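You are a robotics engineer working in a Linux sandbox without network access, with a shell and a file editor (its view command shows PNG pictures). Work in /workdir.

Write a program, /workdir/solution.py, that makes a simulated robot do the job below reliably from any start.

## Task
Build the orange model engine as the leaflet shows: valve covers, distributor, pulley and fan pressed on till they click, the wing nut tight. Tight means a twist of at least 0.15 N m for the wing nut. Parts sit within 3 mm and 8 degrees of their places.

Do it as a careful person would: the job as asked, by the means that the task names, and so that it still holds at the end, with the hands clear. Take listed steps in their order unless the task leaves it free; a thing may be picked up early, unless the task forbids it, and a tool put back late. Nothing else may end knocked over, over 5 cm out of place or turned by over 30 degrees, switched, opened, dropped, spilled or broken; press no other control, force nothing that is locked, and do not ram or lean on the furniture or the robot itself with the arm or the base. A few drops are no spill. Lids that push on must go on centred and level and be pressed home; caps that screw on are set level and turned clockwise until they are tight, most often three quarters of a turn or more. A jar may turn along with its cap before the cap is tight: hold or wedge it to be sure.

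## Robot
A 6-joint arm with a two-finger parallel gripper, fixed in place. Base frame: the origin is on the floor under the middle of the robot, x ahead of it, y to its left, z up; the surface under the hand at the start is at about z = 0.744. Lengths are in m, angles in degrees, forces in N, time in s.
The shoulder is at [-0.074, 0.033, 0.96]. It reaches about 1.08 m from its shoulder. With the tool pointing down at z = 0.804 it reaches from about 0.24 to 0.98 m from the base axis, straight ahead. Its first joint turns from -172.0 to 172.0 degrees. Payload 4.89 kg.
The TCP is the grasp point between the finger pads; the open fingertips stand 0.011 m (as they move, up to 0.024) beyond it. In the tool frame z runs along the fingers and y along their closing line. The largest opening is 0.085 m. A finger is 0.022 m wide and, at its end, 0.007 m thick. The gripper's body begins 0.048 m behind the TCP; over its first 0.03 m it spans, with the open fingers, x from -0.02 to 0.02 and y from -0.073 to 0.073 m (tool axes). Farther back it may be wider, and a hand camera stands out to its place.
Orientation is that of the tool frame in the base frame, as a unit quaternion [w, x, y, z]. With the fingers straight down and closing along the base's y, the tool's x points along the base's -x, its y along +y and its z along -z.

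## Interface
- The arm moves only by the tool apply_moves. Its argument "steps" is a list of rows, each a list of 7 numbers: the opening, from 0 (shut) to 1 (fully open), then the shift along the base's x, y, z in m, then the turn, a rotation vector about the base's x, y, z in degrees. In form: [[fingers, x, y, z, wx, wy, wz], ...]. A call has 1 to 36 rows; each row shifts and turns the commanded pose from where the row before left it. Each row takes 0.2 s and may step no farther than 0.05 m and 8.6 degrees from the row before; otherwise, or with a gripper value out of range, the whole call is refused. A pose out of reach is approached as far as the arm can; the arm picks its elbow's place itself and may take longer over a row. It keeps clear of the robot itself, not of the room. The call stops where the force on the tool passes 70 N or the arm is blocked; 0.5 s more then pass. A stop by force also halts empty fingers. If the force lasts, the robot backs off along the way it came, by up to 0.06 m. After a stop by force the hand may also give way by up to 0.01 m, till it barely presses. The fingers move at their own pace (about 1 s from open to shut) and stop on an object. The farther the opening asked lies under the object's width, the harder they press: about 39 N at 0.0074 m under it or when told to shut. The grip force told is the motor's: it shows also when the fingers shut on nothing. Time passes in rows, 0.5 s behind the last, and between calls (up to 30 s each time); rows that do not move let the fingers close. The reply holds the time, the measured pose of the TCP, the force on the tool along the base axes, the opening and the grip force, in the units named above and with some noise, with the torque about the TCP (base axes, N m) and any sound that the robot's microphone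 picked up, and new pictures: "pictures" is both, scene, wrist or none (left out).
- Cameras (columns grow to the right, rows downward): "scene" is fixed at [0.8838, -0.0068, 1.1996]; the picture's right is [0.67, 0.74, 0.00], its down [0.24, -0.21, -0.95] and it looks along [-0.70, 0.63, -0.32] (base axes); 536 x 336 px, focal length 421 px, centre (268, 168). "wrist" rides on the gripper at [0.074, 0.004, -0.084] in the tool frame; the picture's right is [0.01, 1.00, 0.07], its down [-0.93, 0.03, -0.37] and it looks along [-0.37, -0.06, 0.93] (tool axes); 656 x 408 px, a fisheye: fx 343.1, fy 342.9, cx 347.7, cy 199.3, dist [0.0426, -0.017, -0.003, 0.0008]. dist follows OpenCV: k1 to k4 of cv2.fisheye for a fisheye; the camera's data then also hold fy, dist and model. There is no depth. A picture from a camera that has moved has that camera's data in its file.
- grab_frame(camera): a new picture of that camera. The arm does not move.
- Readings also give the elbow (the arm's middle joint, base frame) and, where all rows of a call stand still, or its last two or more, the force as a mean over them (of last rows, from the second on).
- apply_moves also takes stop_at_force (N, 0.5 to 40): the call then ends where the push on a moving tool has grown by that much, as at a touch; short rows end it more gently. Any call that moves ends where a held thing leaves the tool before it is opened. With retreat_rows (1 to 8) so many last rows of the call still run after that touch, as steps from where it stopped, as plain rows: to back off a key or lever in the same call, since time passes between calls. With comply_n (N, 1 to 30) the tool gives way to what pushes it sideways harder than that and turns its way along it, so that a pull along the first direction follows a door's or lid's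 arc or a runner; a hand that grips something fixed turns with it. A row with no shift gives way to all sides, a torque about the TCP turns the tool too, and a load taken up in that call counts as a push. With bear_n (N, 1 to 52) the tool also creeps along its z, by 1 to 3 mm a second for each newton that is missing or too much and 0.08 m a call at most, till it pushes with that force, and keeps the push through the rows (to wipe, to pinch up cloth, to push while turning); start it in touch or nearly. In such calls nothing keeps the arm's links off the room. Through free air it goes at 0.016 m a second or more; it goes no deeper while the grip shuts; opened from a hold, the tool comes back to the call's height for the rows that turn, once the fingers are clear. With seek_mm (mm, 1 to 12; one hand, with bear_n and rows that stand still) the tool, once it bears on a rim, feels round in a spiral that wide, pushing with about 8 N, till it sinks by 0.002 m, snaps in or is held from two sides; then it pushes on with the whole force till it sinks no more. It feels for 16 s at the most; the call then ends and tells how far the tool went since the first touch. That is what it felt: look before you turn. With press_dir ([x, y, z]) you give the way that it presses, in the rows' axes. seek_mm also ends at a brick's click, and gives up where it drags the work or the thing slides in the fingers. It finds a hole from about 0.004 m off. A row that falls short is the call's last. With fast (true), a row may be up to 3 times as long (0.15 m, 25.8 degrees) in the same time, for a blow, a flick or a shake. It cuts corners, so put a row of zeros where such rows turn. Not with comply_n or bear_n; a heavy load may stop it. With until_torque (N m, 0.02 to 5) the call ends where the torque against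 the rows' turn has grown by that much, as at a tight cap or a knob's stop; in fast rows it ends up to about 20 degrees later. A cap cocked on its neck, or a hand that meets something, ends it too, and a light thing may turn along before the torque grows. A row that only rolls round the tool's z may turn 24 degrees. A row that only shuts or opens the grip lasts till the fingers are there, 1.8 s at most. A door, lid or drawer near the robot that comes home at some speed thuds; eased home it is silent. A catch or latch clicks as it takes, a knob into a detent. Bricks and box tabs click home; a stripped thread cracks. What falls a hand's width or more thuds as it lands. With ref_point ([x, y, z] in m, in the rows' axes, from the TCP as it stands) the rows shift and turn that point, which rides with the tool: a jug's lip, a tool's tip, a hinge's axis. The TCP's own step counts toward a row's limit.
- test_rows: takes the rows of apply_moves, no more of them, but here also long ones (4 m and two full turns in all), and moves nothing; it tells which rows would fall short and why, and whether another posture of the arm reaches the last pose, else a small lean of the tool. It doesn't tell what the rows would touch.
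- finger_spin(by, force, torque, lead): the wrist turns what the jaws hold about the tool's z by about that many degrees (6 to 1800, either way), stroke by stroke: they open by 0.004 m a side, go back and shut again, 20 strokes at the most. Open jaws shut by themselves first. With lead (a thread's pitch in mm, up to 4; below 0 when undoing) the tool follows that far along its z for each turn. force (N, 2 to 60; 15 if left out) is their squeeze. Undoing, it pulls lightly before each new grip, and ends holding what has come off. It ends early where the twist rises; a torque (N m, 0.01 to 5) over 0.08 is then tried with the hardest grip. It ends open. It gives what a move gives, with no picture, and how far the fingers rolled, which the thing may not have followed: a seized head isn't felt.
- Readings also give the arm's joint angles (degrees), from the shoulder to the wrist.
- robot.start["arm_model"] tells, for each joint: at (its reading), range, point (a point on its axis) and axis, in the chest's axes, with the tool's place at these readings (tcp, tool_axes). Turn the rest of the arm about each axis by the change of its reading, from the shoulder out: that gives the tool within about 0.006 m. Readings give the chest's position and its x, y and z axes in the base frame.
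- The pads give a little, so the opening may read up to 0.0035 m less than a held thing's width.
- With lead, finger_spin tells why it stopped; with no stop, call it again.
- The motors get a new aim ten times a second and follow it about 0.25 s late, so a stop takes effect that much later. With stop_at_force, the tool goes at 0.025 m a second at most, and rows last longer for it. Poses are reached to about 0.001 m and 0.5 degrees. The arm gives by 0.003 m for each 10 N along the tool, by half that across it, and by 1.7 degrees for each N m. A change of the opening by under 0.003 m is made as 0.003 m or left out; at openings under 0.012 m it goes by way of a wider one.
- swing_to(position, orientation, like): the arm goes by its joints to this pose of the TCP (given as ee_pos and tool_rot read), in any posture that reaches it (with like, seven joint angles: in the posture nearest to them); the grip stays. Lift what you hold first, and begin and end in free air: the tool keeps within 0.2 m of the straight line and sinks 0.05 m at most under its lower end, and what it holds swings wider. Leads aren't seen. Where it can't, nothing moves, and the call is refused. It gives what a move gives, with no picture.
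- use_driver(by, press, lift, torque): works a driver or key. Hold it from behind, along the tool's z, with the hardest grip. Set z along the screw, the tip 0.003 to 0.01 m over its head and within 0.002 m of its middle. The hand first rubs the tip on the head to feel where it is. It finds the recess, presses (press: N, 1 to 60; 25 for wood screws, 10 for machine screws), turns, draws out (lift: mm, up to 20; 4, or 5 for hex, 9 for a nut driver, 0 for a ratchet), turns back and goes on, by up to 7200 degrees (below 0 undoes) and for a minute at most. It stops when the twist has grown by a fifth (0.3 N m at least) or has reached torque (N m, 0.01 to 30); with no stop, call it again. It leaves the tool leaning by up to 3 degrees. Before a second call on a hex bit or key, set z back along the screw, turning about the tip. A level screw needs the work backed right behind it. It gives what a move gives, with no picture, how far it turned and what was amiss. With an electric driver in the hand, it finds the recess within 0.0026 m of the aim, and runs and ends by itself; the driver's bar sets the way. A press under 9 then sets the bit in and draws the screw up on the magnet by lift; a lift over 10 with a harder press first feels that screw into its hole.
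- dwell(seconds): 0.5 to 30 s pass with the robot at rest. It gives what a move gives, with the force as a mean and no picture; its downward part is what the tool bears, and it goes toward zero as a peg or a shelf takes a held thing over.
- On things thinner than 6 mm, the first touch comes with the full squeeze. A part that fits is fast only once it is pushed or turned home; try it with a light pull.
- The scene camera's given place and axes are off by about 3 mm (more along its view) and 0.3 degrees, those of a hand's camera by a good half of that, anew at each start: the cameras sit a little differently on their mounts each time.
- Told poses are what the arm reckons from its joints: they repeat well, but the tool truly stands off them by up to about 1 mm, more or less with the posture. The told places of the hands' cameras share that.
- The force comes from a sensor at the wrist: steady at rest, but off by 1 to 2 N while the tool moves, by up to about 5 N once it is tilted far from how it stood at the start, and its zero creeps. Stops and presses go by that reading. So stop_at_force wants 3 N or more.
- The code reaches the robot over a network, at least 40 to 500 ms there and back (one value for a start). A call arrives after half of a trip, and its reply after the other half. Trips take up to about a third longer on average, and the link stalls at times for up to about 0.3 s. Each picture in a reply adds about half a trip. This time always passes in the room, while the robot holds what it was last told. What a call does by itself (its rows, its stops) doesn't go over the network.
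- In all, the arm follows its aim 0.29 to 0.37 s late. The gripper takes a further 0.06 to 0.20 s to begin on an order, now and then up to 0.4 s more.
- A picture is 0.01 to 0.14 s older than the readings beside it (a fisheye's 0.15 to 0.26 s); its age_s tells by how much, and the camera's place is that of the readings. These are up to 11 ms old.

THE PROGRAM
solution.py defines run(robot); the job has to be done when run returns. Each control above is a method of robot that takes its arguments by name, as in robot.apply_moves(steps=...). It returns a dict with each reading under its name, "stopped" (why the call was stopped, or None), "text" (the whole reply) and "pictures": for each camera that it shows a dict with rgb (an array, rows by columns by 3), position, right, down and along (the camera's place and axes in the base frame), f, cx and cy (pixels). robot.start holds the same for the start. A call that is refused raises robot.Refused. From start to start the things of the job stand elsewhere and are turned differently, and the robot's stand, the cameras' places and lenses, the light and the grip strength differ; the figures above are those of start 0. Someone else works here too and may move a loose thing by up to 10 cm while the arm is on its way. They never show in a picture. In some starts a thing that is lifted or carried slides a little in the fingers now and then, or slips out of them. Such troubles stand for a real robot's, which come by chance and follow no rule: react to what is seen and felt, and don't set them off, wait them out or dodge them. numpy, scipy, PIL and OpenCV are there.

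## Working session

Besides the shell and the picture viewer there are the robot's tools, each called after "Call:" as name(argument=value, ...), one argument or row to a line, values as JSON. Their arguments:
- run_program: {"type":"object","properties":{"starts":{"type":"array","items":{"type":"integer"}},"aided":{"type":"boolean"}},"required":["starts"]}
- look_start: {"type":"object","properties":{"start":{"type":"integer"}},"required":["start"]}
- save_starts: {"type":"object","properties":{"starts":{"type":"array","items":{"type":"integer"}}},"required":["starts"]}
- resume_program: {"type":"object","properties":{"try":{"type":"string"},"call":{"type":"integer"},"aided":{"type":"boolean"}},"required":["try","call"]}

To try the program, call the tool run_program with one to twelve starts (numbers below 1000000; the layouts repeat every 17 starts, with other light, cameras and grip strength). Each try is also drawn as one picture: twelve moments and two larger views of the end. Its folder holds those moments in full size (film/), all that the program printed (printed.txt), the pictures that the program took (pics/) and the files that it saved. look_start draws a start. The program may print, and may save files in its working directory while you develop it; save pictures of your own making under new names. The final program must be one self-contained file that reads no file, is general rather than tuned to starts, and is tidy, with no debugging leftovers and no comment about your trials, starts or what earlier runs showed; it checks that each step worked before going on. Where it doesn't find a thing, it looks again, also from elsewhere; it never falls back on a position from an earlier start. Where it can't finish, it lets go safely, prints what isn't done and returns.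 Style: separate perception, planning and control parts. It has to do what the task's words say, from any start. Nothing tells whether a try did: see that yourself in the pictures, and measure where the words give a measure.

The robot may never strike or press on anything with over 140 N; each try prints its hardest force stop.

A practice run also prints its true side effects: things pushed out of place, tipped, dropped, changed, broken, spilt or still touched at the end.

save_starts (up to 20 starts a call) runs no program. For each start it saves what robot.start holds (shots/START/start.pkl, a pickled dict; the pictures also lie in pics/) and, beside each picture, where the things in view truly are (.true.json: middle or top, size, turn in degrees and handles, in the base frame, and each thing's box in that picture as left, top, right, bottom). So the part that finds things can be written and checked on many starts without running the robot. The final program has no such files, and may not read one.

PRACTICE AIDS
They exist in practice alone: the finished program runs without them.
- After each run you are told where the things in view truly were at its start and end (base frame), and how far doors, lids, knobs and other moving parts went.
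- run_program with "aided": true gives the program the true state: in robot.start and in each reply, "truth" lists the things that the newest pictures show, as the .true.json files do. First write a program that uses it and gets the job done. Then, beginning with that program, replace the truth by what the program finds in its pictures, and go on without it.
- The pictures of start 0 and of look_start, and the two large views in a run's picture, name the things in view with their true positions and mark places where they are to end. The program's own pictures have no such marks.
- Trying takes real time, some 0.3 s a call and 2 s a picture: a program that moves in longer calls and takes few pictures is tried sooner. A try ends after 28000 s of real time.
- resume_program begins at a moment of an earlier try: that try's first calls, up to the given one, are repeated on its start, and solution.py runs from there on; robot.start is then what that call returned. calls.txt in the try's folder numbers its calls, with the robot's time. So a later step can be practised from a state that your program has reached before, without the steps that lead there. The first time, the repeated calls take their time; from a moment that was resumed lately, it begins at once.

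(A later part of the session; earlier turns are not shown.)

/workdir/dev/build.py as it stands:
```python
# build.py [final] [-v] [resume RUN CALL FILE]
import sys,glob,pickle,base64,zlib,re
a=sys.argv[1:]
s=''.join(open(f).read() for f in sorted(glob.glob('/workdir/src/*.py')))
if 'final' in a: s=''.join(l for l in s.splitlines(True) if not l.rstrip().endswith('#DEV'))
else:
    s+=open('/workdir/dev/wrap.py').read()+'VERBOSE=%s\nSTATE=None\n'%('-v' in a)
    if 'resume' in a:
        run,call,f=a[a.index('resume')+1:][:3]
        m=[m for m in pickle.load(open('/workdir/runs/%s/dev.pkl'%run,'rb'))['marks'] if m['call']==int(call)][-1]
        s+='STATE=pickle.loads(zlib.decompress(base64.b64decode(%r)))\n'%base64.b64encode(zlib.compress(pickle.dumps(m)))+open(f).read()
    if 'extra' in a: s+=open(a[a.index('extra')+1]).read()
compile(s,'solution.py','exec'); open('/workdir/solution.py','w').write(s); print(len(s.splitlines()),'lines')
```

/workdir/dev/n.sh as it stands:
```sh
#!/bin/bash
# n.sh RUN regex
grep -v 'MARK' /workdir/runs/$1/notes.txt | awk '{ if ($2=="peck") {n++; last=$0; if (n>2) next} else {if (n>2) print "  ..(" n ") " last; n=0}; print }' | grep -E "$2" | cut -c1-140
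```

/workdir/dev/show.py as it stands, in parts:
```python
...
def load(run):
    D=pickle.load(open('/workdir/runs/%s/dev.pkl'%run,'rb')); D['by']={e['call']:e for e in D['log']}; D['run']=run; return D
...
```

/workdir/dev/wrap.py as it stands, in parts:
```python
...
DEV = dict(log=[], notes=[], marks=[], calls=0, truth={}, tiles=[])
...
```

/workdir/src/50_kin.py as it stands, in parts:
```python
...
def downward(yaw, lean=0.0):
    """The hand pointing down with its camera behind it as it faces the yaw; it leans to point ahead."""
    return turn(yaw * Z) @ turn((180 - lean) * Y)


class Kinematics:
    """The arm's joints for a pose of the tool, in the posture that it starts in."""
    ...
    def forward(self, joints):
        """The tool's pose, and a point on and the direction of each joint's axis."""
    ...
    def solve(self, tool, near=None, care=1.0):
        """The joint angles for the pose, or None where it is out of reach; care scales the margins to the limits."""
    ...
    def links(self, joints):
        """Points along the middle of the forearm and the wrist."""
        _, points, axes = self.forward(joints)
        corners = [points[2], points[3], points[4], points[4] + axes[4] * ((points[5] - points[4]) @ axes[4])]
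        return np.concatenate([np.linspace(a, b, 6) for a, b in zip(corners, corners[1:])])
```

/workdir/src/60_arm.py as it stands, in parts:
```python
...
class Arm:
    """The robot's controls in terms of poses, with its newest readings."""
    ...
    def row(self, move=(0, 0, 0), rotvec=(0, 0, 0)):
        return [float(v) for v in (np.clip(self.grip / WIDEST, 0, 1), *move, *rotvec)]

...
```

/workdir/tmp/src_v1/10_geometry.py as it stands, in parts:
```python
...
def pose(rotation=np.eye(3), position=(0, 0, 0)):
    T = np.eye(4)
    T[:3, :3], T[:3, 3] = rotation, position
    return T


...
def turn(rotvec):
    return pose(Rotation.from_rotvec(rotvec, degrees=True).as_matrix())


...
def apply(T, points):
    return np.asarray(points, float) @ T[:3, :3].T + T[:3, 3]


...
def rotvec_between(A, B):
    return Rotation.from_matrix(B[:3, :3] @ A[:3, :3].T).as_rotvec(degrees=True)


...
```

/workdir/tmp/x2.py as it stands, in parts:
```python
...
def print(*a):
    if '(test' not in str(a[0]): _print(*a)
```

Call:
run_program(
  starts=[13],
  aided=true,
)

```text
start 13: the program ran to its end; ended at 4 s after 12 calls; force stops 0; side effects: none; picture: runs/020_start13/film.png
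truly, at the start (base frame, m): intake manifold middle [0.072, -0.663, 0.752], turned 95.0 degrees; carburetor middle [0.048, -0.735, 0.752], turned 55.0 degrees; round air cleaner middle [0.097, -0.789, 0.75], turned -36.0 degrees; distributor middle [0.249, -0.515, 0.751], turned 161.0 degrees; finned valve cover middle [0.144, -0.467, 0.75], turned -48.0 degrees; finned valve cover middle [0.165, -0.739, 0.75], turned -134.0 degrees; crank pulley middle [0.299, -0.658, 0.749], turned -90.0 degrees; cooling fan middle [0.331, -0.546, 0.754], turned 22.0 degrees; wing nut middle [0.235, -0.436, 0.749], turned 92.0 degrees; boxed car middle [0.473, -0.324, 0.755], turned -50.0 degrees; flat teal box right front ear middle [0.505, -0.208, 0.742], turned to -0.0 degrees (shut 90.0, open 0.0); flat teal box right side middle [0.572, -0.272, 0.742], turned to 0.0 degrees (shut 90.0, open 0.0); flat teal box wall top middle [0.557, -0.121, 0.742], turned to -0.0 degrees (shut 90.0, open 0.0); flat teal box inner wall middle [0.539, -0.104, 0.742], turned to 0.0 degrees (shut 90.0, open 0.0); flat teal box front wall middle [0.575, -0.139, 0.742], turned to -0.0 degrees (shut 90.0, open 0.0); flat teal box right back ear middle [0.637, -0.335, 0.742], turned to 0.0 degrees (shut 90.0, open 0.0)
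truly, at the end (base frame, m): intake manifold middle [0.072, -0.663, 0.752], turned 95.0 degrees; carburetor middle [0.048, -0.735, 0.752], turned 55.0 degrees; round air cleaner middle [0.097, -0.789, 0.75], turned -36.0 degrees; distributor middle [0.249, -0.515, 0.751], turned 161.0 degrees; finned valve cover middle [0.144, -0.467, 0.75], turned -48.0 degrees; finned valve cover middle [0.165, -0.739, 0.75], turned -134.0 degrees; crank pulley middle [0.299, -0.658, 0.749], turned -90.0 degrees; cooling fan middle [0.331, -0.546, 0.754], turned 22.0 degrees; wing nut middle [0.235, -0.436, 0.749], turned 92.0 degrees; boxed car middle [0.473, -0.324, 0.755], turned -50.0 degrees; flat teal box right front ear middle [0.505, -0.208, 0.742], turned to -0.0 degrees (shut 90.0, open 0.0); flat teal box right side middle [0.572, -0.272, 0.742], turned to 0.0 degrees (shut 90.0, open 0.0); flat teal box wall top middle [0.557, -0.121, 0.742], turned to -0.0 degrees (shut 90.0, open 0.0); flat teal box inner wall middle [0.539, -0.104, 0.742], turned to 0.0 degrees (shut 90.0, open 0.0); flat teal box front wall middle [0.575, -0.139, 0.742], turned to -0.0 degrees (shut 90.0, open 0.0); flat teal box right back ear middle [0.637, -0.335, 0.742], turned to 0.0 degrees (shut 90.0, open 0.0)
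truly, parts that move: flat teal box right front ear turns from 90 (shut) to 0 (open) degrees: -0 at the start, -0 to -0 on the way, -0 at the end; flat teal box right side turns from 90 (shut) to 0 (open) degrees: 0 at the start, 0 to 0 on the way, 0 at the end; flat teal box wall top turns from 90 (shut) to 0 (open) degrees: -0 at the start, -0 to -0 on the way, -0 at the end; flat teal box inner wall turns from 90 (shut) to 0 (open) degrees: 0 at the start, 0 to 0 on the way, 0 at the end; flat teal box front wall turns from 90 (shut) to 0 (open) degrees: -0 at the start, -0 to -0 on the way, -0 at the end; flat teal box right back ear turns from 90 (shut) to 0 (open) degrees: 0 at the start, 0 to 0 on the way, 0 at the end
scene [-0.6  -0.7   1.22]
would fall short: row 21, 22, 23, 24, 25, 26, 27, 28, 29, 30, 31, 32, 33, 34, 35, 36 (row 21: the arm would meet the robot's body; short by 0.01 m and 1.0 degrees; another posture of the arm reaches the last pose)
['stopped', 'text', 'would fall short', 'pictures']
(0, 90, 90, 90) [[(21, -116, "robot's body")], [(29, 116, "robot's body")]]
(15, 90, 105, 90) [[(20, -112, "robot's body")], [(31, 130, "robot's body")]]
(30, 84, 98, 54) [[(20, -112, "robot's body")], [(31, 130, "robot's body")]]
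(30, 70, 100, 90) [[(20, -112, "robot's body")], [(31, 130, "robot's body")]]
(45, 50, 95, 90) [[(23, -122, "robot's body")], [(31, 130, "robot's body")]]
(30, 142, 222, 53) [[(20, -112, "robot's body")], [(31, 130, "robot's body")]]
calls 12 real 6s cpu 1s
```

```bash
cd /workdir && cat > tmp/x3.py <<'E'
def _run(robot):
    import re
    arm=Arm(robot); K=arm.kinematics; rng=np.random.default_rng(int(abs(K.home[0])*10)); out=[]
    DEV['probe']=out
    while len(out)<600:
        r,h,z=rng.uniform(.33,.85),rng.uniform(-105,105),rng.uniform(.76,1.1)
        a=rng.uniform(0,360); R=turn(rng.uniform(0,90)*turn(a*Z)[:3,0])@downward(rng.uniform(0,360))
        T=pose(R[:3,:3],r*turn(h*Z)[:3,0]+z*Z); q=K.solve(T,care=.3)
        if q is None or K.links(q)[:,2].min()<.744+.07: continue
        q1=K.home.copy(); q1[0]=np.clip(q[0],-90,90)
        qs=list(np.linspace(K.home,q1,7)[1:])+list(np.linspace(q1,q,31)[1:])
        Ts=[K.forward(q)[0] for q in qs]
        rows=[arm.row(b[:3,3]-a[:3,3],rotvec_between(a,b)) for a,b in zip([arm.tool]+Ts,Ts)]
        try: t=robot.test_rows(steps=rows)['text']
        except robot.Refused as e: continue
        out.append((np.array(qs),t))
    import collections
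    print(collections.Counter(tuple(re.findall(r'row \d+: ([^;]*);',t)) for _,t in out))
E
python dev/build.py extra tmp/x3.py
```

```text
2150 lines
```

Call:
run_program(
  starts=[13,25],
  aided=true,
)

```text
start 13: the program ran to its end; ended at 226 s after 600 calls; force stops 0; side effects: none; picture: runs/021_start13/film.png
truly, at the start (base frame, m): intake manifold middle [0.072, -0.663, 0.752], turned 95.0 degrees; carburetor middle [0.048, -0.735, 0.752], turned 55.0 degrees; round air cleaner middle [0.097, -0.789, 0.75], turned -36.0 degrees; distributor middle [0.249, -0.515, 0.751], turned 161.0 degrees; finned valve cover middle [0.144, -0.467, 0.75], turned -48.0 degrees; finned valve cover middle [0.165, -0.739, 0.75], turned -134.0 degrees; crank pulley middle [0.299, -0.658, 0.749], turned -90.0 degrees; cooling fan middle [0.331, -0.546, 0.754], turned 22.0 degrees; wing nut middle [0.235, -0.436, 0.749], turned 92.0 degrees; boxed car middle [0.473, -0.324, 0.755], turned -50.0 degrees; flat teal box right front ear middle [0.505, -0.208, 0.742], turned to -0.0 degrees (shut 90.0, open 0.0); flat teal box right side middle [0.572, -0.272, 0.742], turned to 0.0 degrees (shut 90.0, open 0.0); flat teal box wall top middle [0.557, -0.121, 0.742], turned to -0.0 degrees (shut 90.0, open 0.0); flat teal box inner wall middle [0.539, -0.104, 0.742], turned to 0.0 degrees (shut 90.0, open 0.0); flat teal box front wall middle [0.575, -0.139, 0.742], turned to -0.0 degrees (shut 90.0, open 0.0); flat teal box right back ear middle [0.637, -0.335, 0.742], turned to 0.0 degrees (shut 90.0, open 0.0)
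truly, at the end (base frame, m): intake manifold middle [0.072, -0.663, 0.752], turned 95.0 degrees; carburetor middle [0.048, -0.735, 0.752], turned 55.0 degrees; round air cleaner middle [0.097, -0.789, 0.75], turned -36.0 degrees; distributor middle [0.249, -0.515, 0.751], turned 161.0 degrees; finned valve cover middle [0.144, -0.467, 0.75], turned -48.0 degrees; finned valve cover middle [0.165, -0.739, 0.75], turned -134.0 degrees; crank pulley middle [0.299, -0.658, 0.749], turned -90.0 degrees; cooling fan middle [0.331, -0.546, 0.754], turned 22.0 degrees; wing nut middle [0.235, -0.436, 0.749], turned 92.0 degrees; boxed car middle [0.473, -0.324, 0.755], turned -50.0 degrees; flat teal box right front ear middle [0.505, -0.208, 0.742], turned to -0.0 degrees (shut 90.0, open 0.0); flat teal box right side middle [0.572, -0.272, 0.742], turned to 0.0 degrees (shut 90.0, open 0.0); flat teal box wall top middle [0.557, -0.121, 0.742], turned to -0.0 degrees (shut 90.0, open 0.0); flat teal box inner wall middle [0.539, -0.104, 0.742], turned to 0.0 degrees (shut 90.0, open 0.0); flat teal box front wall middle [0.575, -0.139, 0.742], turned to -0.0 degrees (shut 90.0, open 0.0); flat teal box right back ear middle [0.637, -0.335, 0.742], turned to 0.0 degrees (shut 90.0, open 0.0)
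truly, parts that move: flat teal box right front ear turns from 90 (shut) to 0 (open) degrees: -0 at the start, -0 to -0 on the way, -0 at the end; flat teal box right side turns from 90 (shut) to 0 (open) degrees: 0 at the start, 0 to 0 on the way, 0 at the end; flat teal box wall top turns from 90 (shut) to 0 (open) degrees: -0 at the start, -0 to -0 on the way, -0 at the end; flat teal box inner wall turns from 90 (shut) to 0 (open) degrees: 0 at the start, 0 to 0 on the way, 0 at the end; flat teal box front wall turns from 90 (shut) to 0 (open) degrees: -0 at the start, -0 to -0 on the way, -0 at the end; flat teal box right back ear turns from 90 (shut) to 0 (open) degrees: 0 at the start, 0 to 0 on the way, 0 at the end
Counter({(): 514, ("the arm would meet the robot's body",): 86})
calls 600 real 187s cpu 4s

start 25: the program ran to its end; ended at 113 s after 600 calls; force stops 0; side effects: none; picture: runs/021_start25/film.png
truly, at the start (base frame, m): intake manifold middle [0.037, 0.533, 0.748], turned -89.0 degrees; carburetor middle [0.37, 0.689, 0.748], turned -158.0 degrees; round air cleaner middle [0.309, 0.591, 0.746], turned 122.0 degrees; distributor middle [0.349, 0.55, 0.747], turned 22.0 degrees; finned valve cover middle [-0.009, 0.631, 0.745], turned 99.0 degrees; finned valve cover middle [0.306, 0.691, 0.745], turned 15.0 degrees; crank pulley middle [0.135, 0.481, 0.744], turned 86.0 degrees; cooling fan middle [-0.107, 0.516, 0.749], turned -71.0 degrees; wing nut middle [0.274, 0.547, 0.745], turned 19.0 degrees; model engine leaflet middle [0.136, 0.87, 0.869], turned 10.0 degrees
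truly, at the end (base frame, m): intake manifold middle [0.037, 0.533, 0.748], turned -89.0 degrees; carburetor middle [0.37, 0.689, 0.748], turned -158.0 degrees; round air cleaner middle [0.309, 0.591, 0.746], turned 122.0 degrees; distributor middle [0.349, 0.55, 0.747], turned 22.0 degrees; finned valve cover middle [-0.009, 0.631, 0.745], turned 99.0 degrees; finned valve cover middle [0.306, 0.691, 0.745], turned 15.0 degrees; crank pulley middle [0.135, 0.481, 0.744], turned 86.0 degrees; cooling fan middle [-0.107, 0.516, 0.749], turned -71.0 degrees; wing nut middle [0.274, 0.547, 0.745], turned 19.0 degrees; model engine leaflet middle [0.136, 0.87, 0.869], turned 10.0 degrees
Counter({(): 535, ("the arm would meet the robot's body",): 65})
calls 600 real 122s cpu 4s
```

```bash
cd /workdir && cat dev/lib.py; cat > tmp/t30.py <<'E'
import sys; sys.path.insert(0,'dev')
from lib import *
import re
for run in ('021_start13','021_start25'):
    D=pickle.load(open('runs/%s/dev.pkl'%run,'rb')); K=Kinematics(D['log'][0]); print(run, D['log'][0]['pictures']['scene']['position'])
    bad=[]
    for qs,t in D['probe']:
        m=re.findall(r'row (\d+): ',t)
        if m: bad.append(qs[int(m[0])-1])
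    bad=np.array(bad)
    for q in bad[np.argsort(bad[:,0])][::3]:
        T,p,a=K.forward(q); print(np.round(q).astype(int),'w1',np.round(p[3],2),'w2',np.round(p[4],2),'tcp',np.round(T[:3,3],2))
E
python tmp/t30.py
```

```text
import sys,pickle,json,glob,time
for f in sorted(glob.glob('/workdir/src/*.py')): exec(compile(open(f).read(),f,'exec'))
np.set_printoptions(precision=3,suppress=True,linewidth=200)
def toolof(o):
    q=o['tool_rot']; return pose(Rotation.from_quat(list(q[1:])+list(q[:1])).as_matrix(),o['ee_pos'])
def mkview(o,cam=np.eye(4)):
    T=toolof(o); v=View(o['pictures']['wrist'],T,o['opening']); v.blockers=fingers(T,o['opening']); v.T0=v.T.copy(); v.T=v.T@cam; return v
def draw(body,v,size=500,pad=1.15,others=(),text=''):
    P,uv,n=expected_edges(body,v,others); al=v.project(body.world(body.shape.corners())); c=(al.max(0)+al.min(0))/2; k=size/(np.ptp(al,axis=0).max()*pad+4)
    M=np.array([[k,0,size/2-k*c[0]],[0,k,size/2-k*c[1]]]); im=cv2.warpAffine(v.rgb[...,::-1].astype(np.uint8),M,(size,size),flags=cv2.INTER_CUBIC)
    if len(uv):
        d,st,_=find_edges(v,uv,n,2)
        for q,e,s in zip(uv*k+M[:,2],d,st): cv2.circle(im,(int(round(q[0])),int(round(q[1]))),1,(0,255,0) if abs(e)<.7 and s>.12 else (255,0,255),-1)
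    cv2.putText(im,text,(3,14),0,.5,(0,0,0),3); cv2.putText(im,text,(3,14),0,.5,(0,255,255),1)
    return im
def sheet(tiles,cols,out='/workdir/tmp/a.png'):
    tiles=list(tiles)
    while len(tiles)%cols: tiles.append(tiles[0]*0)
    cv2.imwrite(out,np.vstack([np.hstack(tiles[i:i+cols]) for i in range(0,len(tiles),cols)]))
NAMES={'intake manifold':MANIFOLD,'distributor':DISTRIBUTOR,'finned valve cover':COVER,'crank pulley':PULLEY,'cooling fan':FAN,'carburetor':CARBURETOR,'round air cleaner':CLEANER,'wing nut':NUT}
021_start13 [-0.599 -0.701  1.224]
[-117    5  118   99   77  -95] w1 [-0.1  -0.33  1.17] w2 [ 0.01 -0.39  1.17] tcp [ 0.06 -0.41  0.91]
[-116   -1  103   51   73  -79] w1 [-0.1  -0.34  1.3 ] w2 [ 0.01 -0.4   1.3 ] tcp [ 0.13 -0.32  1.08]
[-115   14  129  141   68   -2] w1 [-0.08 -0.31  1.06] w2 [ 0.04 -0.36  1.06] tcp [ 0.08 -0.48  0.83]
[-115    4  112  127   64   68] w1 [-0.1  -0.35  1.21] w2 [ 0.02 -0.4   1.21] tcp [ 0.06 -0.57  1.01]
[-115    9  125  155   64  -39] w1 [-0.08 -0.32  1.11] w2 [ 0.03 -0.37  1.11] tcp [ 0.05 -0.58  0.94]
[-113   17  123  138   87   57] w1 [-0.08 -0.35  1.07] w2 [ 0.04 -0.4   1.07] tcp [ 0.01 -0.49  0.82]
[-112   17  111  126   90   93] w1 [-0.1  -0.41  1.13] w2 [ 0.02 -0.45  1.13] tcp [-0.01 -0.54  0.88]
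[-111   10  136  146   90  -51] w1 [-0.04 -0.28  1.05] w2 [ 0.08 -0.32  1.05] tcp [ 0.04 -0.42  0.81]
[-111   -2  128  104   69  -44] w1 [-0.04 -0.28  1.15] w2 [ 0.08 -0.33  1.15] tcp [ 0.16 -0.36  0.91]
[-110  -25  144   54   58  107] w1 [ 0.01 -0.16  1.16] w2 [ 0.13 -0.2   1.16] tcp [ 0.3  -0.11  0.98]
[-110  -26  124   80   69    3] w1 [-0.   -0.19  1.29] w2 [ 0.12 -0.24  1.29] tcp [ 0.19 -0.29  1.04]
[-109   -8  121  135   71 -105] w1 [-0.03 -0.29  1.23] w2 [ 0.09 -0.33  1.23] tcp [ 0.1  -0.52  1.06]
[-109   21  113   77   41   88] w1 [-0.07 -0.41  1.08] w2 [ 0.05 -0.45  1.08] tcp [ 0.24 -0.44  0.91]
[-108  -21  122  114   81 -102] w1 [-0.   -0.22  1.28] w2 [ 0.12 -0.26  1.28] tcp [ 0.11 -0.42  1.07]
[-63  40  83 105 148  62] w1 [ 0.34 -0.53  1.07] w2 [ 0.46 -0.47  1.07] tcp [ 0.3  -0.62  0.92]
[-33  17 121 153 147  61] w1 [ 0.39 -0.21  1.07] w2 [ 0.46 -0.1   1.07] tcp [ 0.45 -0.34  0.97]
[ 33 -24 126 121  83 -42] w1 [0.23 0.12 1.27] w2 [0.16 0.23 1.27] tcp [0.29 0.35 1.07]
[ 42 -19 133  96  49 -33] w1 [0.22 0.15 1.21] w2 [0.14 0.25 1.21] tcp [0.06 0.39 1.  ]
[ 59 -16 119  98  77  -4] w1 [0.19 0.23 1.28] w2 [0.08 0.29 1.28] tcp [0.07 0.39 1.04]
[ 86 -11 119 122 103 -80] w1 [0.07 0.29 1.26] w2 [-0.06  0.3   1.26] tcp [0.01 0.45 1.05]
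[ 90 -10 110 100  90 -60] w1 [0.05 0.31 1.31] w2 [-0.07  0.31  1.31] tcp [-0.07  0.41  1.07]
[ 90 -10 110 100  90 -60] w1 [0.05 0.31 1.31] w2 [-0.07  0.31  1.31] tcp [-0.07  0.41  1.07]
[ 90 -10 110 100  90 -60] w1 [0.05 0.31 1.31] w2 [-0.07  0.31  1.31] tcp [-0.07  0.41  1.07]
[ 90 -10 110 100  90 -60] w1 [0.05 0.31 1.31] w2 [-0.07  0.31  1.31] tcp [-0.07  0.41  1.07]
[ 90 -10 110 100  90 -60] w1 [0.05 0.31 1.31] w2 [-0.07  0.31  1.31] tcp [-0.07  0.41  1.07]
[ 90 -10 110 100  90 -60] w1 [0.05 0.31 1.31] w2 [-0.07  0.31  1.31] tcp [-0.07  0.41  1.07]
[ 90 -10 110 100  90 -60] w1 [0.05 0.31 1.31] w2 [-0.07  0.31  1.31] tcp [-0.07  0.41  1.07]
[ 90 -10 110 100  90 -60] w1 [0.05 0.31 1.31] w2 [-0.07  0.31  1.31] tcp [-0.07  0.41  1.07]
[ 90 -10 110 100  90 -60] w1 [0.05 0.31 1.31] w2 [-0.07  0.31  1.31] tcp [-0.07  0.41  1.07]
021_start25 [0.941 0.314 1.091]
[-116    3  114  118   88  123] w1 [-0.1  -0.34  1.2 ] w2 [ 0.01 -0.39  1.2 ] tcp [-0.02 -0.49  0.96]
[-116   11   86   84   85  120] w1 [-0.14 -0.43  1.33] w2 [-0.02 -0.48  1.33] tcp [-0.02 -0.53  1.08]
[-115    3  128   77   45  -51] w1 [-0.07 -0.29  1.12] w2 [ 0.05 -0.34  1.12] tcp [ 0.24 -0.34  0.94]
[-115    5  106  104   81   60] w1 [-0.1  -0.37  1.24] w2 [ 0.01 -0.42  1.24] tcp [ 0.02 -0.5   0.99]
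[-114    0  125  134   59    0] w1 [-0.07 -0.3   1.16] w2 [ 0.05 -0.35  1.16] tcp [ 0.11 -0.52  0.97]
[-114   -8  116  111   59  102] w1 [-0.06 -0.29  1.26] w2 [ 0.06 -0.34  1.26] tcp [ 0.13 -0.49  1.06]
[-113   -6  119  104   40    1] w1 [-0.06 -0.3   1.23] w2 [ 0.06 -0.35  1.23] tcp [ 0.2  -0.49  1.06]
[-112   16  101   99   76   55] w1 [-0.11 -0.43  1.19] w2 [ 0.01 -0.48  1.19] tcp [ 0.05 -0.53  0.94]
[-112   -8  112  120   90   88] w1 [-0.05 -0.3   1.28] w2 [ 0.07 -0.35  1.28] tcp [ 0.01 -0.5   1.08]
[-111   15   88   89   71  147] w1 [-0.11 -0.46  1.28] w2 [ 0.01 -0.51  1.28] tcp [ 0.07 -0.58  1.03]
[-110   10  137  111   42    9] w1 [-0.03 -0.27  1.05] w2 [ 0.09 -0.32  1.05] tcp [ 0.26 -0.37  0.86]
[-110   25  106   79   27    2] w1 [-0.09 -0.45  1.09] w2 [ 0.03 -0.49  1.09] tcp [ 0.24 -0.54  0.94]
[-110   26  131  159   51  135] w1 [-0.05 -0.32  0.98] w2 [ 0.07 -0.37  0.98] tcp [ 0.18 -0.52  0.8 ]
[-107  -13  122  114  105  -75] w1 [-0.01 -0.27  1.25] w2 [ 0.11 -0.3   1.25] tcp [ 0.01 -0.4   1.02]
[-62  23 127 116 150  33] w1 [ 0.23 -0.32  1.01] w2 [ 0.35 -0.26  1.01] tcp [ 0.17 -0.37  0.85]
[-42  53 137 231 152  55] w1 [ 0.26 -0.18  0.83] w2 [ 0.35 -0.08  0.83] tcp [ 0.32 -0.34  0.81]
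[ 19  24 154 252 154 164] w1 [0.23 0.07 0.96] w2 [0.19 0.19 0.96] tcp [0.39 0.02 1.02]
[ 41 -19 119 104 122 146] w1 [0.24 0.17 1.3 ] w2 [0.16 0.26 1.3 ] tcp [0.33 0.24 1.1 ]
[ 50 -18 128 122  82  -4] w1 [0.21 0.18 1.23] w2 [0.11 0.27 1.23] tcp [0.18 0.4  1.01]
[ 59 -16 109  86  95 -51] w1 [0.19 0.24 1.35] w2 [0.09 0.3  1.35] tcp [0.14 0.35 1.1 ]
[  76   50  100  182  149 -106] w1 [0.18 0.51 0.89] w2 [0.06 0.54 0.89] tcp [0.29 0.63 0.84]
[ 98  -7 126 139 123 -97] w1 [0.01 0.29 1.19] w2 [-0.11  0.27  1.19] tcp [-0.01  0.45  1.03]
```

```bash
cd /workdir && cat > tmp/t30.py <<'E'
import sys; sys.path.insert(0,'dev')
from lib import *
import re
ok=[];bad=[]
for run in ('021_start13','021_start25'):
    D=pickle.load(open('runs/%s/dev.pkl'%run,'rb')); K=Kinematics(D['log'][0])
    for qs,t in D['probe']:
        m=re.findall(r'row (\d+): ',t); n=int(m[0])-1 if m else 36
        f=lambda q:(q,)+K.forward(q)
        ok+=[f(q) for q in qs[:n][::-1][::3]]
        if m: bad.append(f(qs[n]))
def segs(p):
    e=p[2]+(p[1]-p[0])*.95
    return np.concatenate([np.linspace(p[1],e,12),np.linspace(e,p[2],5)])[:,:2],np.linspace(p[2],p[3],30)[:,:2]
b1=[b for b in bad if b[0][4]<140]
SO=[np.array(x) for x in zip(*[segs(o[2]) for o in ok])]; SB=[np.array(x) for x in zip(*[segs(o[2]) for o in b1])]
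res=[]
for mx in np.arange(-.2,-.05,.01):
  for my in np.arange(-.25,-.05,.01):
    d=lambda S:[np.linalg.norm(s-(mx,my),axis=2).min(1) for s in S]
    o,b=d(SO),d(SB); r=[x.min() for x in o]
    res.append((np.minimum(b[0]-r[0],b[1]-r[1]).max(),np.mean(np.minimum(b[0]-r[0],b[1]-r[1])>0),mx,my,r))
for r in sorted(res,key=lambda r:r[0])[:6]: print(np.round(r[:4],3),np.round(r[4],3))
def cam(o):
    q,T,p,a=o; c=apply(T,np.array([[.074,0,-.1],[0,0,-.1],[0,0,-.05],[0,0,0]])); L=np.linspace(p[2],p[3],60)
    return np.linalg.norm(c[:,None]-L,axis=2).min(1)
print('bad');[print(np.round(b[0]),cam(b)) for b in bad if b[0][4]>=140]
c=np.array([cam(o) for o in ok]); print(np.sort(c,0)[:5]); j=np.array([o[0] for o in ok]); print(np.sort(j[:,4])[[0,5,20,-100,-20,-5,-1]])
for o in sorted(ok,key=lambda o:-o[0][4])[:40:3]: print(np.round(o[0]),cam(o))
print(cam((0,)+K.forward(np.array([50.0, 53.6, 144.7, 250.6, 28.7, 145.6]))),K.forward(np.array([50.0, 53.6, 144.7, 250.6, 28.7, 145.6]))[1])
w=np.array([o[2][3] for o in ok]); k=w[:,2]<.93; print(w[k][np.argsort(np.linalg.norm(w[k][:,:2]-(.06,0),axis=1))[:8]])
E
python tmp/t30.py
```

```text
[ 0.222  0.938 -0.05  -0.13 ] [0.045 0.045]
[ 0.224  0.797 -0.05  -0.14 ] [0.053 0.047]
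[ 0.224  0.773 -0.06  -0.14 ] [0.057 0.056]
[ 0.23   0.953 -0.06  -0.13 ] [0.047 0.047]
[ 0.231  0.945 -0.05  -0.12 ] [0.036 0.036]
[ 0.232  0.805 -0.05  -0.15 ] [0.058 0.043]
bad
[-33.  17. 121. 153. 147.  61.] [0.152 0.126 0.148 0.182]
[-63.  40.  83. 105. 148.  62.] [0.151 0.125 0.147 0.18 ]
[-53.  39.  75.  45. 155.  39.] [0.104 0.117 0.138 0.171]
[  87.   39.   96.  152.  147. -113.] [0.134 0.127 0.148 0.182]
[ 80.  40.  57.  76. 150.  69.] [0.155 0.123 0.144 0.178]
[  3.  18. 125. 108. 151.  30.] [0.109 0.121 0.142 0.176]
[ 98.   4. 117. 138. 150. -98.] [0.116 0.122 0.144 0.177]
[ 79.  62.  54.  32. 158. -79.] [0.093 0.114 0.133 0.165]
[-24.  34.  92.  90. 154. -98.] [0.115 0.118 0.139 0.172]
[-42.  53. 137. 231. 152.  55.] [0.136 0.115 0.14  0.175]
[ 19.  24. 154. 252. 154. 164.] [0.128 0.089 0.119 0.159]
[-62.  23. 127. 116. 150.  33.] [0.115 0.123 0.144 0.178]
[ 19.  39.  63.  52. 154.  81.] [0.158 0.117 0.138 0.171]
[ 22.  20. 132. 197. 157. -86.] [0.093 0.114 0.134 0.167]
[ -48.   77.   27.   48.  154. -115.] [0.135 0.118 0.139 0.172]
[ -6.  54.  92. 180. 151. -97.] [0.114 0.122 0.143 0.176]
[  66.   31.   87.   48.  153. -110.] [0.129 0.119 0.14  0.174]
[  76.   50.  100.  182.  149. -106.] [0.125 0.124 0.145 0.178]
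[ -80.    6.  125.  143.  147. -123.] [0.145 0.126 0.148 0.181]
[ 77. -14. 129. 127. 141. -97.] [0.118 0.136 0.159 0.193]
[ 62.  70.  40.  40. 161. -82.] [0.098 0.11  0.13  0.163]
[-66.  47. 109. 163. 152. -98.] [0.115 0.121 0.142 0.175]
[-54.  53.  64. 126. 151.  86.] [0.167 0.121 0.142 0.175]
[[0.042 0.097 0.124 0.133]
 [0.045 0.1   0.126 0.159]
 [0.049 0.107 0.127 0.16 ]
 [0.055 0.108 0.129 0.162]
 [0.056 0.109 0.129 0.162]]
[  7.891  15.564  21.006 144.313 155.057 162.223 164.835]
[-96.  20. 129.  97. 165. 159.] [0.18  0.107 0.126 0.159]
[ -7.  51. 148. 207. 162. 170.] [0.179 0.109 0.129 0.162]
[-31.  34.  83. 128. 162. 119.] [0.173 0.11  0.129 0.162]
[ 88.   8. 113. 118. 159. 129.] [0.181 0.113 0.132 0.166]
[-96.  17. 127.  97. 157. 137.] [0.185 0.114 0.134 0.167]
[-75.  17. 146. 204. 157. 114.] [0.177 0.114 0.135 0.168]
[ 22.  20. 130. 194. 155. -82.] [0.091 0.116 0.137 0.17 ]
[ 80.  38. 103. 117. 155. -58.] [0.068 0.117 0.137 0.17 ]
[-31.  32.  83. 125. 154. 113.] [0.18  0.117 0.138 0.171]
[-43.   1. 124. 131. 153. 147.] [0.191 0.119 0.14  0.173]
[-53.  37.  77.  47. 152.  35.] [0.105 0.12  0.141 0.174]
[ 54.   7. 130.  92. 152. -13.] [0.06  0.121 0.142 0.175]
[ -32.   59.   57.   56.  151. -123.] [0.144 0.121 0.142 0.175]
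[-35.  52.  70. 124. 151. 117.] [0.187 0.121 0.143 0.176]
[0.284 0.27  0.319 0.368] [[ 0.06   0.     0.96 ]
 [-0.046  0.089  0.96 ]
 [ 0.274  0.267  1.212]
 [ 0.195  0.172  0.84 ]
 [ 0.098  0.254  0.84 ]
 [ 0.094  0.386  0.89 ]]
[[ 0.177 -0.085  0.893]
 [ 0.075 -0.156  0.925]
 [ 0.215 -0.046  0.892]
 [ 0.133  0.145  0.929]
 [ 0.181 -0.125  0.902]
 [ 0.208 -0.116  0.867]
 [ 0.208  0.117  0.853]
 [ 0.217 -0.118  0.885]]
```

```bash
cd /workdir && python - <<'E'
s=open('tmp/t30.py').read()
s=s[:s.index('res=[]')]+'''
res=[]
for mx in np.arange(-.26,-.05,.01):
  for my in np.arange(-.30,-.05,.01):
    d=lambda S:[np.linalg.norm(s-(mx,my),axis=2).min(1) for s in S]
    o,b=d(SO),d(SB); r=[np.sort(x)[2] for x in o]
    e=np.minimum(b[0]-r[0],b[1]-r[1]); res.append((np.percentile(e,90),np.mean(e>0),mx,my,r,e,b))
for r in sorted(res,key=lambda r:r[0])[:6]: print(np.round(r[:4],3),np.round(r[4],3))
r=min(res,key=lambda r:r[0])
for i in np.argsort(-r[5])[:16]: print(np.round(b1[i][0]),round(r[5][i],3),np.round([r[6][0][i],r[6][1][i]],3),np.round(b1[i][2][3],2))
'''
open('tmp/t31.py','w').write(s)
E
python tmp/t31.py
```

```text
[ 0.017  0.742 -0.06  -0.15 ] [0.067 0.052]
[ 0.019  0.781 -0.07  -0.15 ] [0.068 0.062]
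[ 0.019  0.766 -0.07  -0.16 ] [0.073 0.057]
[ 0.019  0.781 -0.08  -0.16 ] [0.078 0.066]
[ 0.021  0.773 -0.06  -0.14 ] [0.058 0.057]
[ 0.022  0.789 -0.09  -0.17 ] [0.083 0.071]
[-19.  48. 157. 245. 129.  55.] 0.231 [0.325 0.284] [ 0.2  -0.04  0.89]
[ -53.   53.  142.  251.   62. -158.] 0.219 [0.324 0.271] [ 0.21 -0.19  0.84]
[ 36.  56. 151. 263.  56. -54.] 0.198 [0.264 0.365] [0.2  0.11 0.85]
[ -77.  -27.  139.   45.   62. -109.] 0.104 [0.312 0.157] [ 0.1  -0.16  1.19]
[-114.  -54.  133.   62.   74.   13.] 0.102 [0.263 0.154] [ 0.05 -0.04  1.29]
[-87.  37. 159. 138.  37. -29.] 0.082 [0.175 0.135] [ 0.07 -0.14  0.92]
[ 52.  -8. 160. 190.  16. -56.] 0.066 [0.133 0.133] [0.13 0.1  1.03]
[-116.   39.   77.  120.   73.  -43.] 0.028 [0.095 0.095] [-0.2  -0.56  1.12]
[-107.  -13.  122.  114.  105.  -75.] 0.025 [0.275 0.078] [-0.01 -0.27  1.25]
[-108.  -21.  122.  114.   81. -102.] 0.022 [0.273 0.075] [-0.   -0.22  1.28]
[-109.   -9.  117.  119.   76.    4.] 0.02 [0.261 0.073] [-0.03 -0.29  1.26]
[-109.   -8.  120.  114.   89.    5.] 0.018 [0.25 0.07] [-0.03 -0.29  1.23]
[-109.   -8.  121.  135.   71. -105.] 0.018 [0.251 0.07 ] [-0.03 -0.29  1.23]
[-110.   17.   83.   97.   89.  125.] 0.017 [0.092 0.07 ] [-0.1  -0.48  1.3 ]
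[-110.  -25.  144.   54.   58.  107.] 0.017 [0.269 0.069] [ 0.01 -0.16  1.16]
[-110.   18.   95.  122.   93.   25.] 0.017 [0.087 0.069] [-0.1  -0.47  1.21]
```

```bash
cd /workdir && python - <<'E'
s=open('tmp/t30.py').read()
s=s[:s.index('def segs')]+'''
im=np.full((560,1400,3),255,np.uint8)
def P(q): return int(450+q[0]*3.2),int(300-q[1]*3.2)
def W(p): return int(1000+np.linalg.norm(p[:2]-(.06,0))*700),int(550-(p[2]-.78)*700)
for x in range(-120,121,20): cv2.line(im,P((x,-80)),P((x,90)),(220,220,220)); cv2.putText(im,str(x),P((x,-75)),0,.4,0)
for y in range(-60,91,20): cv2.line(im,P((-130,y)),P((130,y)),(220,220,220)); cv2.putText(im,str(y),P((-138,y)),0,.4,0)
for r in (.1,.2,.3,.4): cv2.line(im,W(np.array([.06+r,0,.78])),W(np.array([.06+r,0,1.5])),(220,220,220))
for o in ok: cv2.circle(im,P(o[0]),1,(0,160,0),-1); cv2.circle(im,W(o[2][3]),1,(0,160,0),-1)
for o in bad:
    if o[0][4]<140: cv2.circle(im,P(o[0]),2,(0,0,255),-1); (o[0][0]>-105 and not(o[0][0]>20 and o[0][1]<0)) and cv2.circle(im,W(o[2][3]),3,(0,0,255),-1)
cv2.imwrite('tmp/a.png',im)
'''
open('tmp/t31.py','w').write(s)
E
python tmp/t31.py
```

```text
(no output)
```

View /workdir/tmp/a.png

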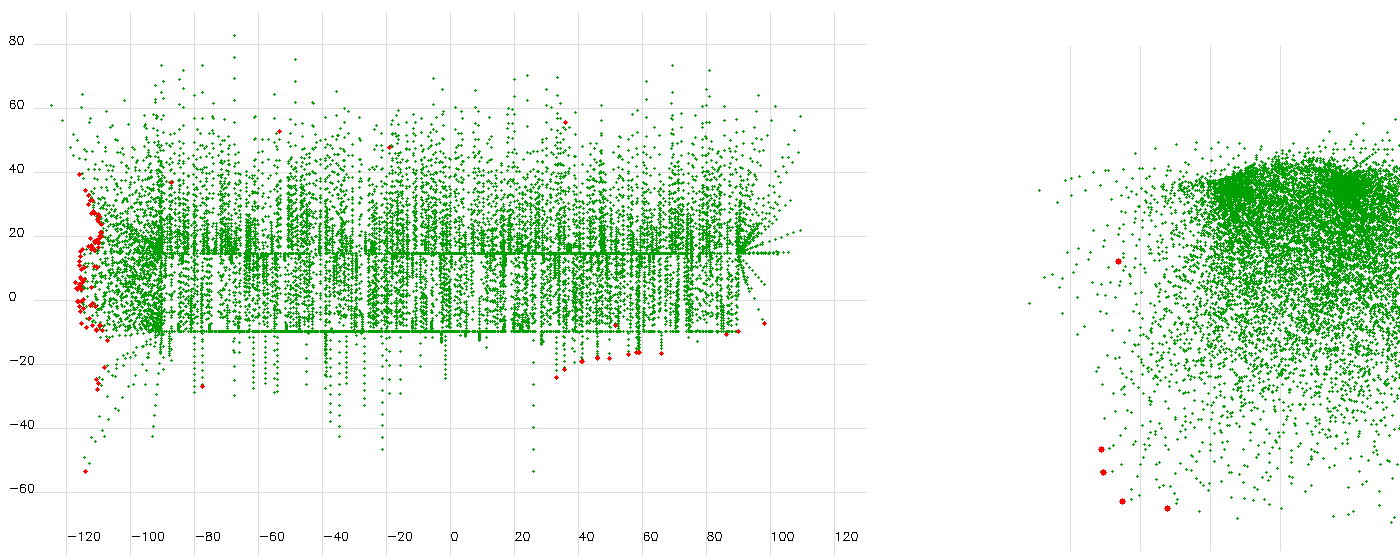

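```bash
cd /workdir && python - <<'E'
s=open('tmp/t30.py').read()
s=s[:s.index('def segs')]+'''
def segs(p):
    e=p[2]+(p[1]-p[0])
    return np.concatenate([np.linspace(p[1],e,8),np.linspace(p[2],p[3],8)])[:,:2]
b1=[b for b in bad if b[0][4]<140 and (b[0][0]<-105 and b[0][1]>-40 or b[0][0]>20 and b[0][1]<0 and b[0][2]<155)]
ex=[(116,0,90,90,90,0),(130,15,90,105,90,0),(130,45,50,95,90,0),(-114.5,36.5,84,98,54,0),(-108.9,29,142,222,53,0)]
b1+=[(q,)+K.forward(np.array(q,float)) for q in ex]
SO=np.array([segs(o[2]) for o in ok]); SB=np.array([segs(o[2]) for o in b1]); res=[]
for mx in np.arange(-.26,-.05,.01):
  for my in np.arange(-.30,-.05,.01):
    d=lambda s:np.linalg.norm(s-(mx,my),axis=2).min(1)
    o,b=d(SO),d(SB); res.append(((o<b.max()).sum(),mx,my,b.max(),b.min()))
for r in sorted(res)[:8]: print(np.round(r,3))
'''
open('tmp/t31.py','w').write(s)
E
python tmp/t31.py; python - <<'E'
import pickle,glob,numpy as np
np.set_printoptions(precision=1,suppress=True,linewidth=200)
for f in sorted(glob.glob('/workdir/runs/01[4-9]*/dev.pkl')):
    D=pickle.load(open(f,'rb')); j=np.array([e['joint angles'] for e in D['log'] if 'joint angles' in e]); print(f.split('/')[-2],j.min(0)[[0,1,5]],j.max(0)[[0,3,4,5]],end=' | ')
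E
```

```text
[245.     -0.08   -0.15    0.099   0.061]
[251.     -0.08   -0.16    0.099   0.061]
[259.     -0.1    -0.16    0.115   0.07 ]
[259.     -0.09   -0.16    0.107   0.069]
[260.     -0.09   -0.15    0.107   0.06 ]
[277.     -0.11   -0.16    0.124   0.072]
[292.     -0.11   -0.17    0.125   0.08 ]
[295.     -0.12   -0.16    0.133   0.076]
014_start14 [19.1  5.5 30.7] [ 86.7 147.6 241.1 131.8] | 014_start15 [ -0.1 -16.9  48.3] [ 42.  129.8 208.6 130.5] | 014_start3 [ 8.6  0.6 46.9] [ 78.4 150.9 252.8 130.3] | 014_start6 [31.3 -1.5 51.9] [ 71.1 128.8 217.  130. ] | 014_start8 [55.6 -9.5 79.2] [ 89.1 118.3 145.9 109.9] | 014_start9 [-13.3  -1.3  49.1] [ 47.  150.5 250.  131.6] | 015_start3 [55.6 22.2 89.4] [ 56.3  96.6 119.7  90.7] | 016_start14 [44.8 34.1 58.1] [ 47.2 142.3 210.4  59.5] | 017_start18 [-12.1 -11.7  13.4] [ 65.3 140.  246.  154.5] | 017_start20 [16.8  2.7 33. ] [ 90.8 151.7 258.2 134.9] | 017_start24 [-1.7  8.  25.2] [ 61.7 134.  252.8 143.2] | 017_start25 [29.2  8.5 20.1] [ 96.1 147.7 250.6 128.3] | 017_start29 [14.6  3.  25. ] [ 91.  143.5 268.7 135.3] | 017_start31 [23.4 -7.1  8.5] [100.9 148.2 246.4 145.9] | 018_start0 [14.3  1.7 44.2] [ 77.9 144.1 234.9 130.3] | 018_start1 [-16.1 -10.8  43. ] [ 51.3 146.  231.5 129.9] | 018_start2 [ -2.8 -12.4  45.9] [ 55.1 135.3 220.1 133.3] | 018_start4 [-50.1   7.1  50.8] [  5.9 131.1 217.5 128.8] | 018_start5 [ -6.5 -11.1  47.7] [ 60.2 148.9 264.8 133.2] | 018_start8 [35.5 -9.5 46.7] [ 94.5 150.3 233.2 128.3] | 019_start10 [ 10.5 -16.8  34.5] [ 85.2 132.  221.3 145.6] | 019_start11 [-14.4   1.5  45.7] [ 67.6 156.2 248.4 119.6] | 019_start12 [17.9  5.3 40.3] [ 92.4 148.6 236.9 142.1] | 019_start13 [-114.6   -9.8   52.8] [-59.6 142.2 226.  126.4] | 019_start16 [-23.   -2.1  47.9] [ 53.6 124.2 241.7 126.5] |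 019_start7 [-11.6  -0.7  30.9] [ 63.7 151.  249.2 132.6] | 
```

```bash
cd /workdir && cat >> tmp/t31.py <<'E'
print(); res=[]; neg=np.array([b[0][0]<0 for b in b1])
for mx in np.arange(-.26,-.05,.01):
  for my in np.arange(-.30,-.05,.01):
    d=lambda s:np.linalg.norm(s-(mx,my),axis=2).min(1)
    ru,rf=d(SB[~neg][:,:8]),d(SB[neg][:,8:]); res.append((((d(SO[:,:8])<ru.max())|(d(SO[:,8:])<rf.max())).sum(),mx,my,ru.max(),ru.min(),rf.max(),rf.min()))
for r in sorted(res)[:8]: print(np.round(r,3))
for r in sorted(res,key=lambda r:r[3]-r[4])[:4]: print(np.round(r,3))
E
python tmp/t31.py | tail -12; python - <<'E'
import pickle,glob
print(sorted((int(f.split('/')[-2]),pickle.load(open(f,'rb'))['joint angles'][:2]) for f in glob.glob('/workdir/shots/*/start.pkl')))
E
```

```text
[367.     -0.25   -0.15    0.201   0.161   0.259   0.214]
[369.     -0.24   -0.15    0.196   0.153   0.25    0.205]
[372.     -0.26   -0.15    0.208   0.169   0.269   0.223]
[377.     -0.24   -0.14    0.188   0.147   0.252   0.21 ]
[381.     -0.25   -0.14    0.195   0.155   0.262   0.219]
[382.     -0.23   -0.15    0.192   0.145   0.24    0.196]
[383.     -0.26   -0.16    0.215   0.175   0.269   0.219]
[387.     -0.25   -0.16    0.21    0.167   0.259   0.21 ]
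[372.     -0.26   -0.15    0.208   0.169   0.269   0.223]
[383.     -0.26   -0.16    0.215   0.175   0.269   0.219]
[381.     -0.25   -0.14    0.195   0.155   0.262   0.219]
[367.     -0.25   -0.15    0.201   0.161   0.259   0.214]
[(0, [76.1, 1.7]), (1, [-16.1, -10.8]), (2, [41.5, -12.4]), (3, [8.6, 0.6]), (4, [-50.1, 7.1]), (5, [60.2, -11.1]), (6, [51.9, -1.5]), (7, [-11.6, -0.7]), (8, [55.6, -9.5]), (9, [-13.3, -1.3]), (10, [10.5, -16.8]), (11, [-14.4, 9.9]), (12, [45.0, 5.3]), (13, [-59.6, -9.8]), (14, [19.1, 11.3]), (15, [29.4, -16.9]), (16, [-23.0, -2.1]), (17, [78.5, -4.7]), (18, [65.1, -11.7]), (19, [61.0, 0.7]), (20, [65.8, 10.6]), (21, [1.7, 2.2]), (22, [-26.6, 7.4]), (23, [22.7, 5.7]), (24, [49.4, 8.0]), (25, [54.2, 14.5]), (26, [-26.3, -1.1]), (27, [24.0, 0.4]), (28, [-2.6, 0.0]), (29, [91.0, 3.0]), (30, [-101.5, 11.8]), (31, [77.3, -7.1]), (32, [56.7, 6.6]), (33, [28.4, -7.3]), (34, [88.1, 10.4]), (38, [26.1, 2.5]), (44, [24.4, 10.5])]
```

```bash
cd /workdir && cat > tmp/t32.py <<'E'
import sys; sys.path.insert(0,'dev')
from lib import *
for f in sorted(glob.glob('/workdir/runs/01[4-9]*/dev.pkl')):
    D=pickle.load(open(f,'rb')); K=Kinematics(D['log'][0]); out=[]
    for e in D['log']:
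        q=np.delete(e['joint angles'],2); p=K.forward(q)[1]
        out.append((np.linalg.norm(p[3,:2]-(.06,0)),e['call'],p[3],p[4],'stop_at_force' in e['kw']))
    o=min(out,key=lambda o:o[0])
    if o[0]<.27: print(f.split('/')[-2],round(o[0],3),*o[1:])
E
python tmp/t32.py
```

```text
014_start14 0.205 169 [0.226 0.12  0.855] [0.156 0.225 0.855] False
014_start15 0.267 0 [0.289 0.137 1.402] [0.227 0.248 1.402] False
014_start3 0.185 238 [0.221 0.091 0.84 ] [0.163 0.204 0.84 ] False
014_start9 0.192 297 [ 0.25  -0.026  0.874] [0.272 0.1   0.874] False
016_start14 0.263 140 [0.242 0.19  0.921] [0.152 0.28  0.921] False
017_start20 0.202 72 [0.19  0.154 0.95 ] [0.096 0.24  0.95 ] False
017_start25 0.218 29 [0.195 0.172 0.84 ] [0.098 0.254 0.84 ] False
017_start29 0.258 116 [0.282 0.13  0.926] [0.221 0.241 0.926] False
017_start31 0.221 125 [0.235 0.134 0.91 ] [0.161 0.237 0.91 ] False
018_start0 0.25 223 [0.273 0.132 0.859] [0.209 0.241 0.859] False
018_start1 0.23 242 [ 0.29  -0.001  0.888] [0.295 0.125 0.888] False
018_start5 0.22 240 [0.264 0.084 0.939] [0.219 0.203 0.939] False
018_start8 0.212 94 [0.191 0.166 0.95 ] [0.094 0.248 0.95 ] False
019_start10 0.269 0 [0.323 0.056 1.383] [0.3   0.181 1.383] False
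019_start11 0.17 358 [ 0.229 -0.02   0.986] [0.249 0.105 0.986] False
019_start12 0.223 405 [0.228 0.147 0.973] [0.147 0.245 0.973] False
019_start13 0.266 195 [-0.02  -0.253  0.939] [ 0.101 -0.295  0.939] False
019_start7 0.207 247 [0.265 0.03  0.947] [0.251 0.156 0.947] False
```

```bash
cd /workdir && dev/n.sh 019_start10 'SETBACK|aside|plan |inspect wing|stock wing|laid' | awk 'NR<9 || $1>560' | head -70
```

```text
17 stock wing nut [0.64, 0.14] err[ 0.8 -0.3 -0.1]
25 aside distributor None
32 SETBACK distributor there is no free way
38 SETBACK distributor there is no free way
45 plan lay 0.6 lean 12 12 tilt 0
55 laid [-0.4 -0.5  0.6]
64 plan lay 1.6 lean 23 36 tilt 90
73 laid [-0.8  0.5 15.3]
575 plan mount 1.6 lean 45 52 tilt 90
587 SETBACK fan (test drop)
594 plan lay 4.8 lean 54 56 tilt 72
605 SETBACK fan it slipped out of the fingers
612 plan lay 4.7 lean 54 56 tilt 72
622 laid [-0.6 -0.5  0.5]
631 plan mount 1.5 lean 45 52 tilt 90
680 plan mount 0.4 lean 0 0 tilt 0
693 SETBACK carburetor (test drop)
700 plan lay 1.7 lean 47 42 tilt 90
710 laid [ 0.4 -0.3  2.8]
719 plan lay 1.7 lean 42 48 tilt 0
729 laid [ 0.5  0.3 -0.2]
738 plan mount 0.4 lean 0 0 tilt 0
764 plan mount 0.0 lean 1 0 tilt 0
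776 SETBACK air cleaner (test drop)
783 plan mount 0.0 lean 1 0 tilt 0
794 SETBACK air cleaner it slipped out of the fingers
801 plan mount 0.0 lean 0 0 tilt 0
821 inspect wing nut 1 [(0.59, 0), (0.3, 180)] err[ 0.3 -0.3 -1.8]
825 inspect wing nut 3 [(0.53, 1), (0.21, 94)] err[ 0.3 -0.  -0.7]
825 plan lay 0.5 lean 6 6 tilt 0
835 laid [-0.1 -0.2  0.2]
840 inspect wing nut 1 [(0.72, 0), (0.55, 180)] err[ 0.4 -0.5 -1.4]
844 inspect wing nut 3 [(0.65, 0), (0.36, 179)] err[ 0.5 -0.7 -0.9]
844 plan mount 2.2 lean 0 0 tilt 0
856 SETBACK wing nut (test drop)
859 inspect wing nut 1 [(0.48, 124), (0.33, 180)] err[ 0.2 -0.5 -1.3]
863 inspect wing nut 3 [(0.52, 123), (0.26, 90)] err[ 0.4 -0.2 -1.3]
863 plan lay 1.3 lean 3 36 tilt 90
873 laid [-0.2  0.1 -0.2]
878 inspect wing nut 1 [(0.4, 90), (0.25, 126)] err[0.2 0.2 0. ]
882 inspect wing nut 3 [(0.44, 91), (0.25, 125)] err[ 0.7  0.2 -0.3]
882 plan shove
890 inspect wing nut 1 [(0.61, 124), (0.32, 90)] err[-0.1 -0.3 -1.4]
894 inspect wing nut 3 [(0.59, 123), (0.2, 90)] err[-0.1 -0.4 -1.4]
894 plan lay 1.4 lean 3 36 tilt 90
904 laid [-0.1  0.2  0.5]
909 inspect wing nut 1 [(0.42, 90), (0.32, 125)] err[ 0.2 -0.4  0.1]
913 inspect wing nut 3 [(0.45, 89), (0.23, 125)] err[ 0.7 -0.4 -0.5]
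913 plan shove
921 inspect wing nut 1 [(0.63, 124), (0.4, 90)] err[-0.  -0.8 -1.4]
925 inspect wing nut 3 [(0.6, 123), (0.22, 89)] err[ 0.1 -0.8 -1.3]
925 plan lay 1.4 lean 3 36 tilt 90
935 laid [-0.1  0.2 -0.7]
940 inspect wing nut 1 [(0.4, 90), (0.28, 125)] err[-0.2  0.1  0. ]
944 inspect wing nut 3 [(0.44, 91), (0.24, 21)] err[-0.   0.1 -0.4]
944 plan shove
952 inspect wing nut 1 [(0.49, 90), (0.28, 125)] err[ 0.1 -0.4  0.2]
956 inspect wing nut 3 [(0.44, 91), (0.26, 125)] err[ 0.3 -0.6 -0.7]
956 plan shove
964 inspect wing nut 1 [(0.4, 90), (0.28, 125)] err[ 0.8 -0.7 -0. ]
968 inspect wing nut 3 [(0.44, 90), (0.25, 125)] err[ 0.8 -0.6 -0.4]
968 plan shove
976 inspect wing nut 1 [(0.52, 90), (0.41, 125)] err[ 1.  -1.1  0. ]
980 inspect wing nut 3 [(0.45, 91), (0.27, 125)] err[ 0.6 -0.8 -0.2]
980 plan shove
988 inspect wing nut 1 [(0.47, 90), (0.38, 125)] err[ 0.6 -0.8  0. ]
992 inspect wing nut 3 [(0.43, 89), (0.29, 125)] err[ 0.6 -0.6 -0.2]
992 plan shove
1000 inspect wing nut 1 [(0.48, 90), (0.23, 125)] err[0.4 0.1 0.1]
1004 inspect wing nut 3 [(0.46, 89), (0.28, 125)] err[ 0.1  0.1 -0.5]
```

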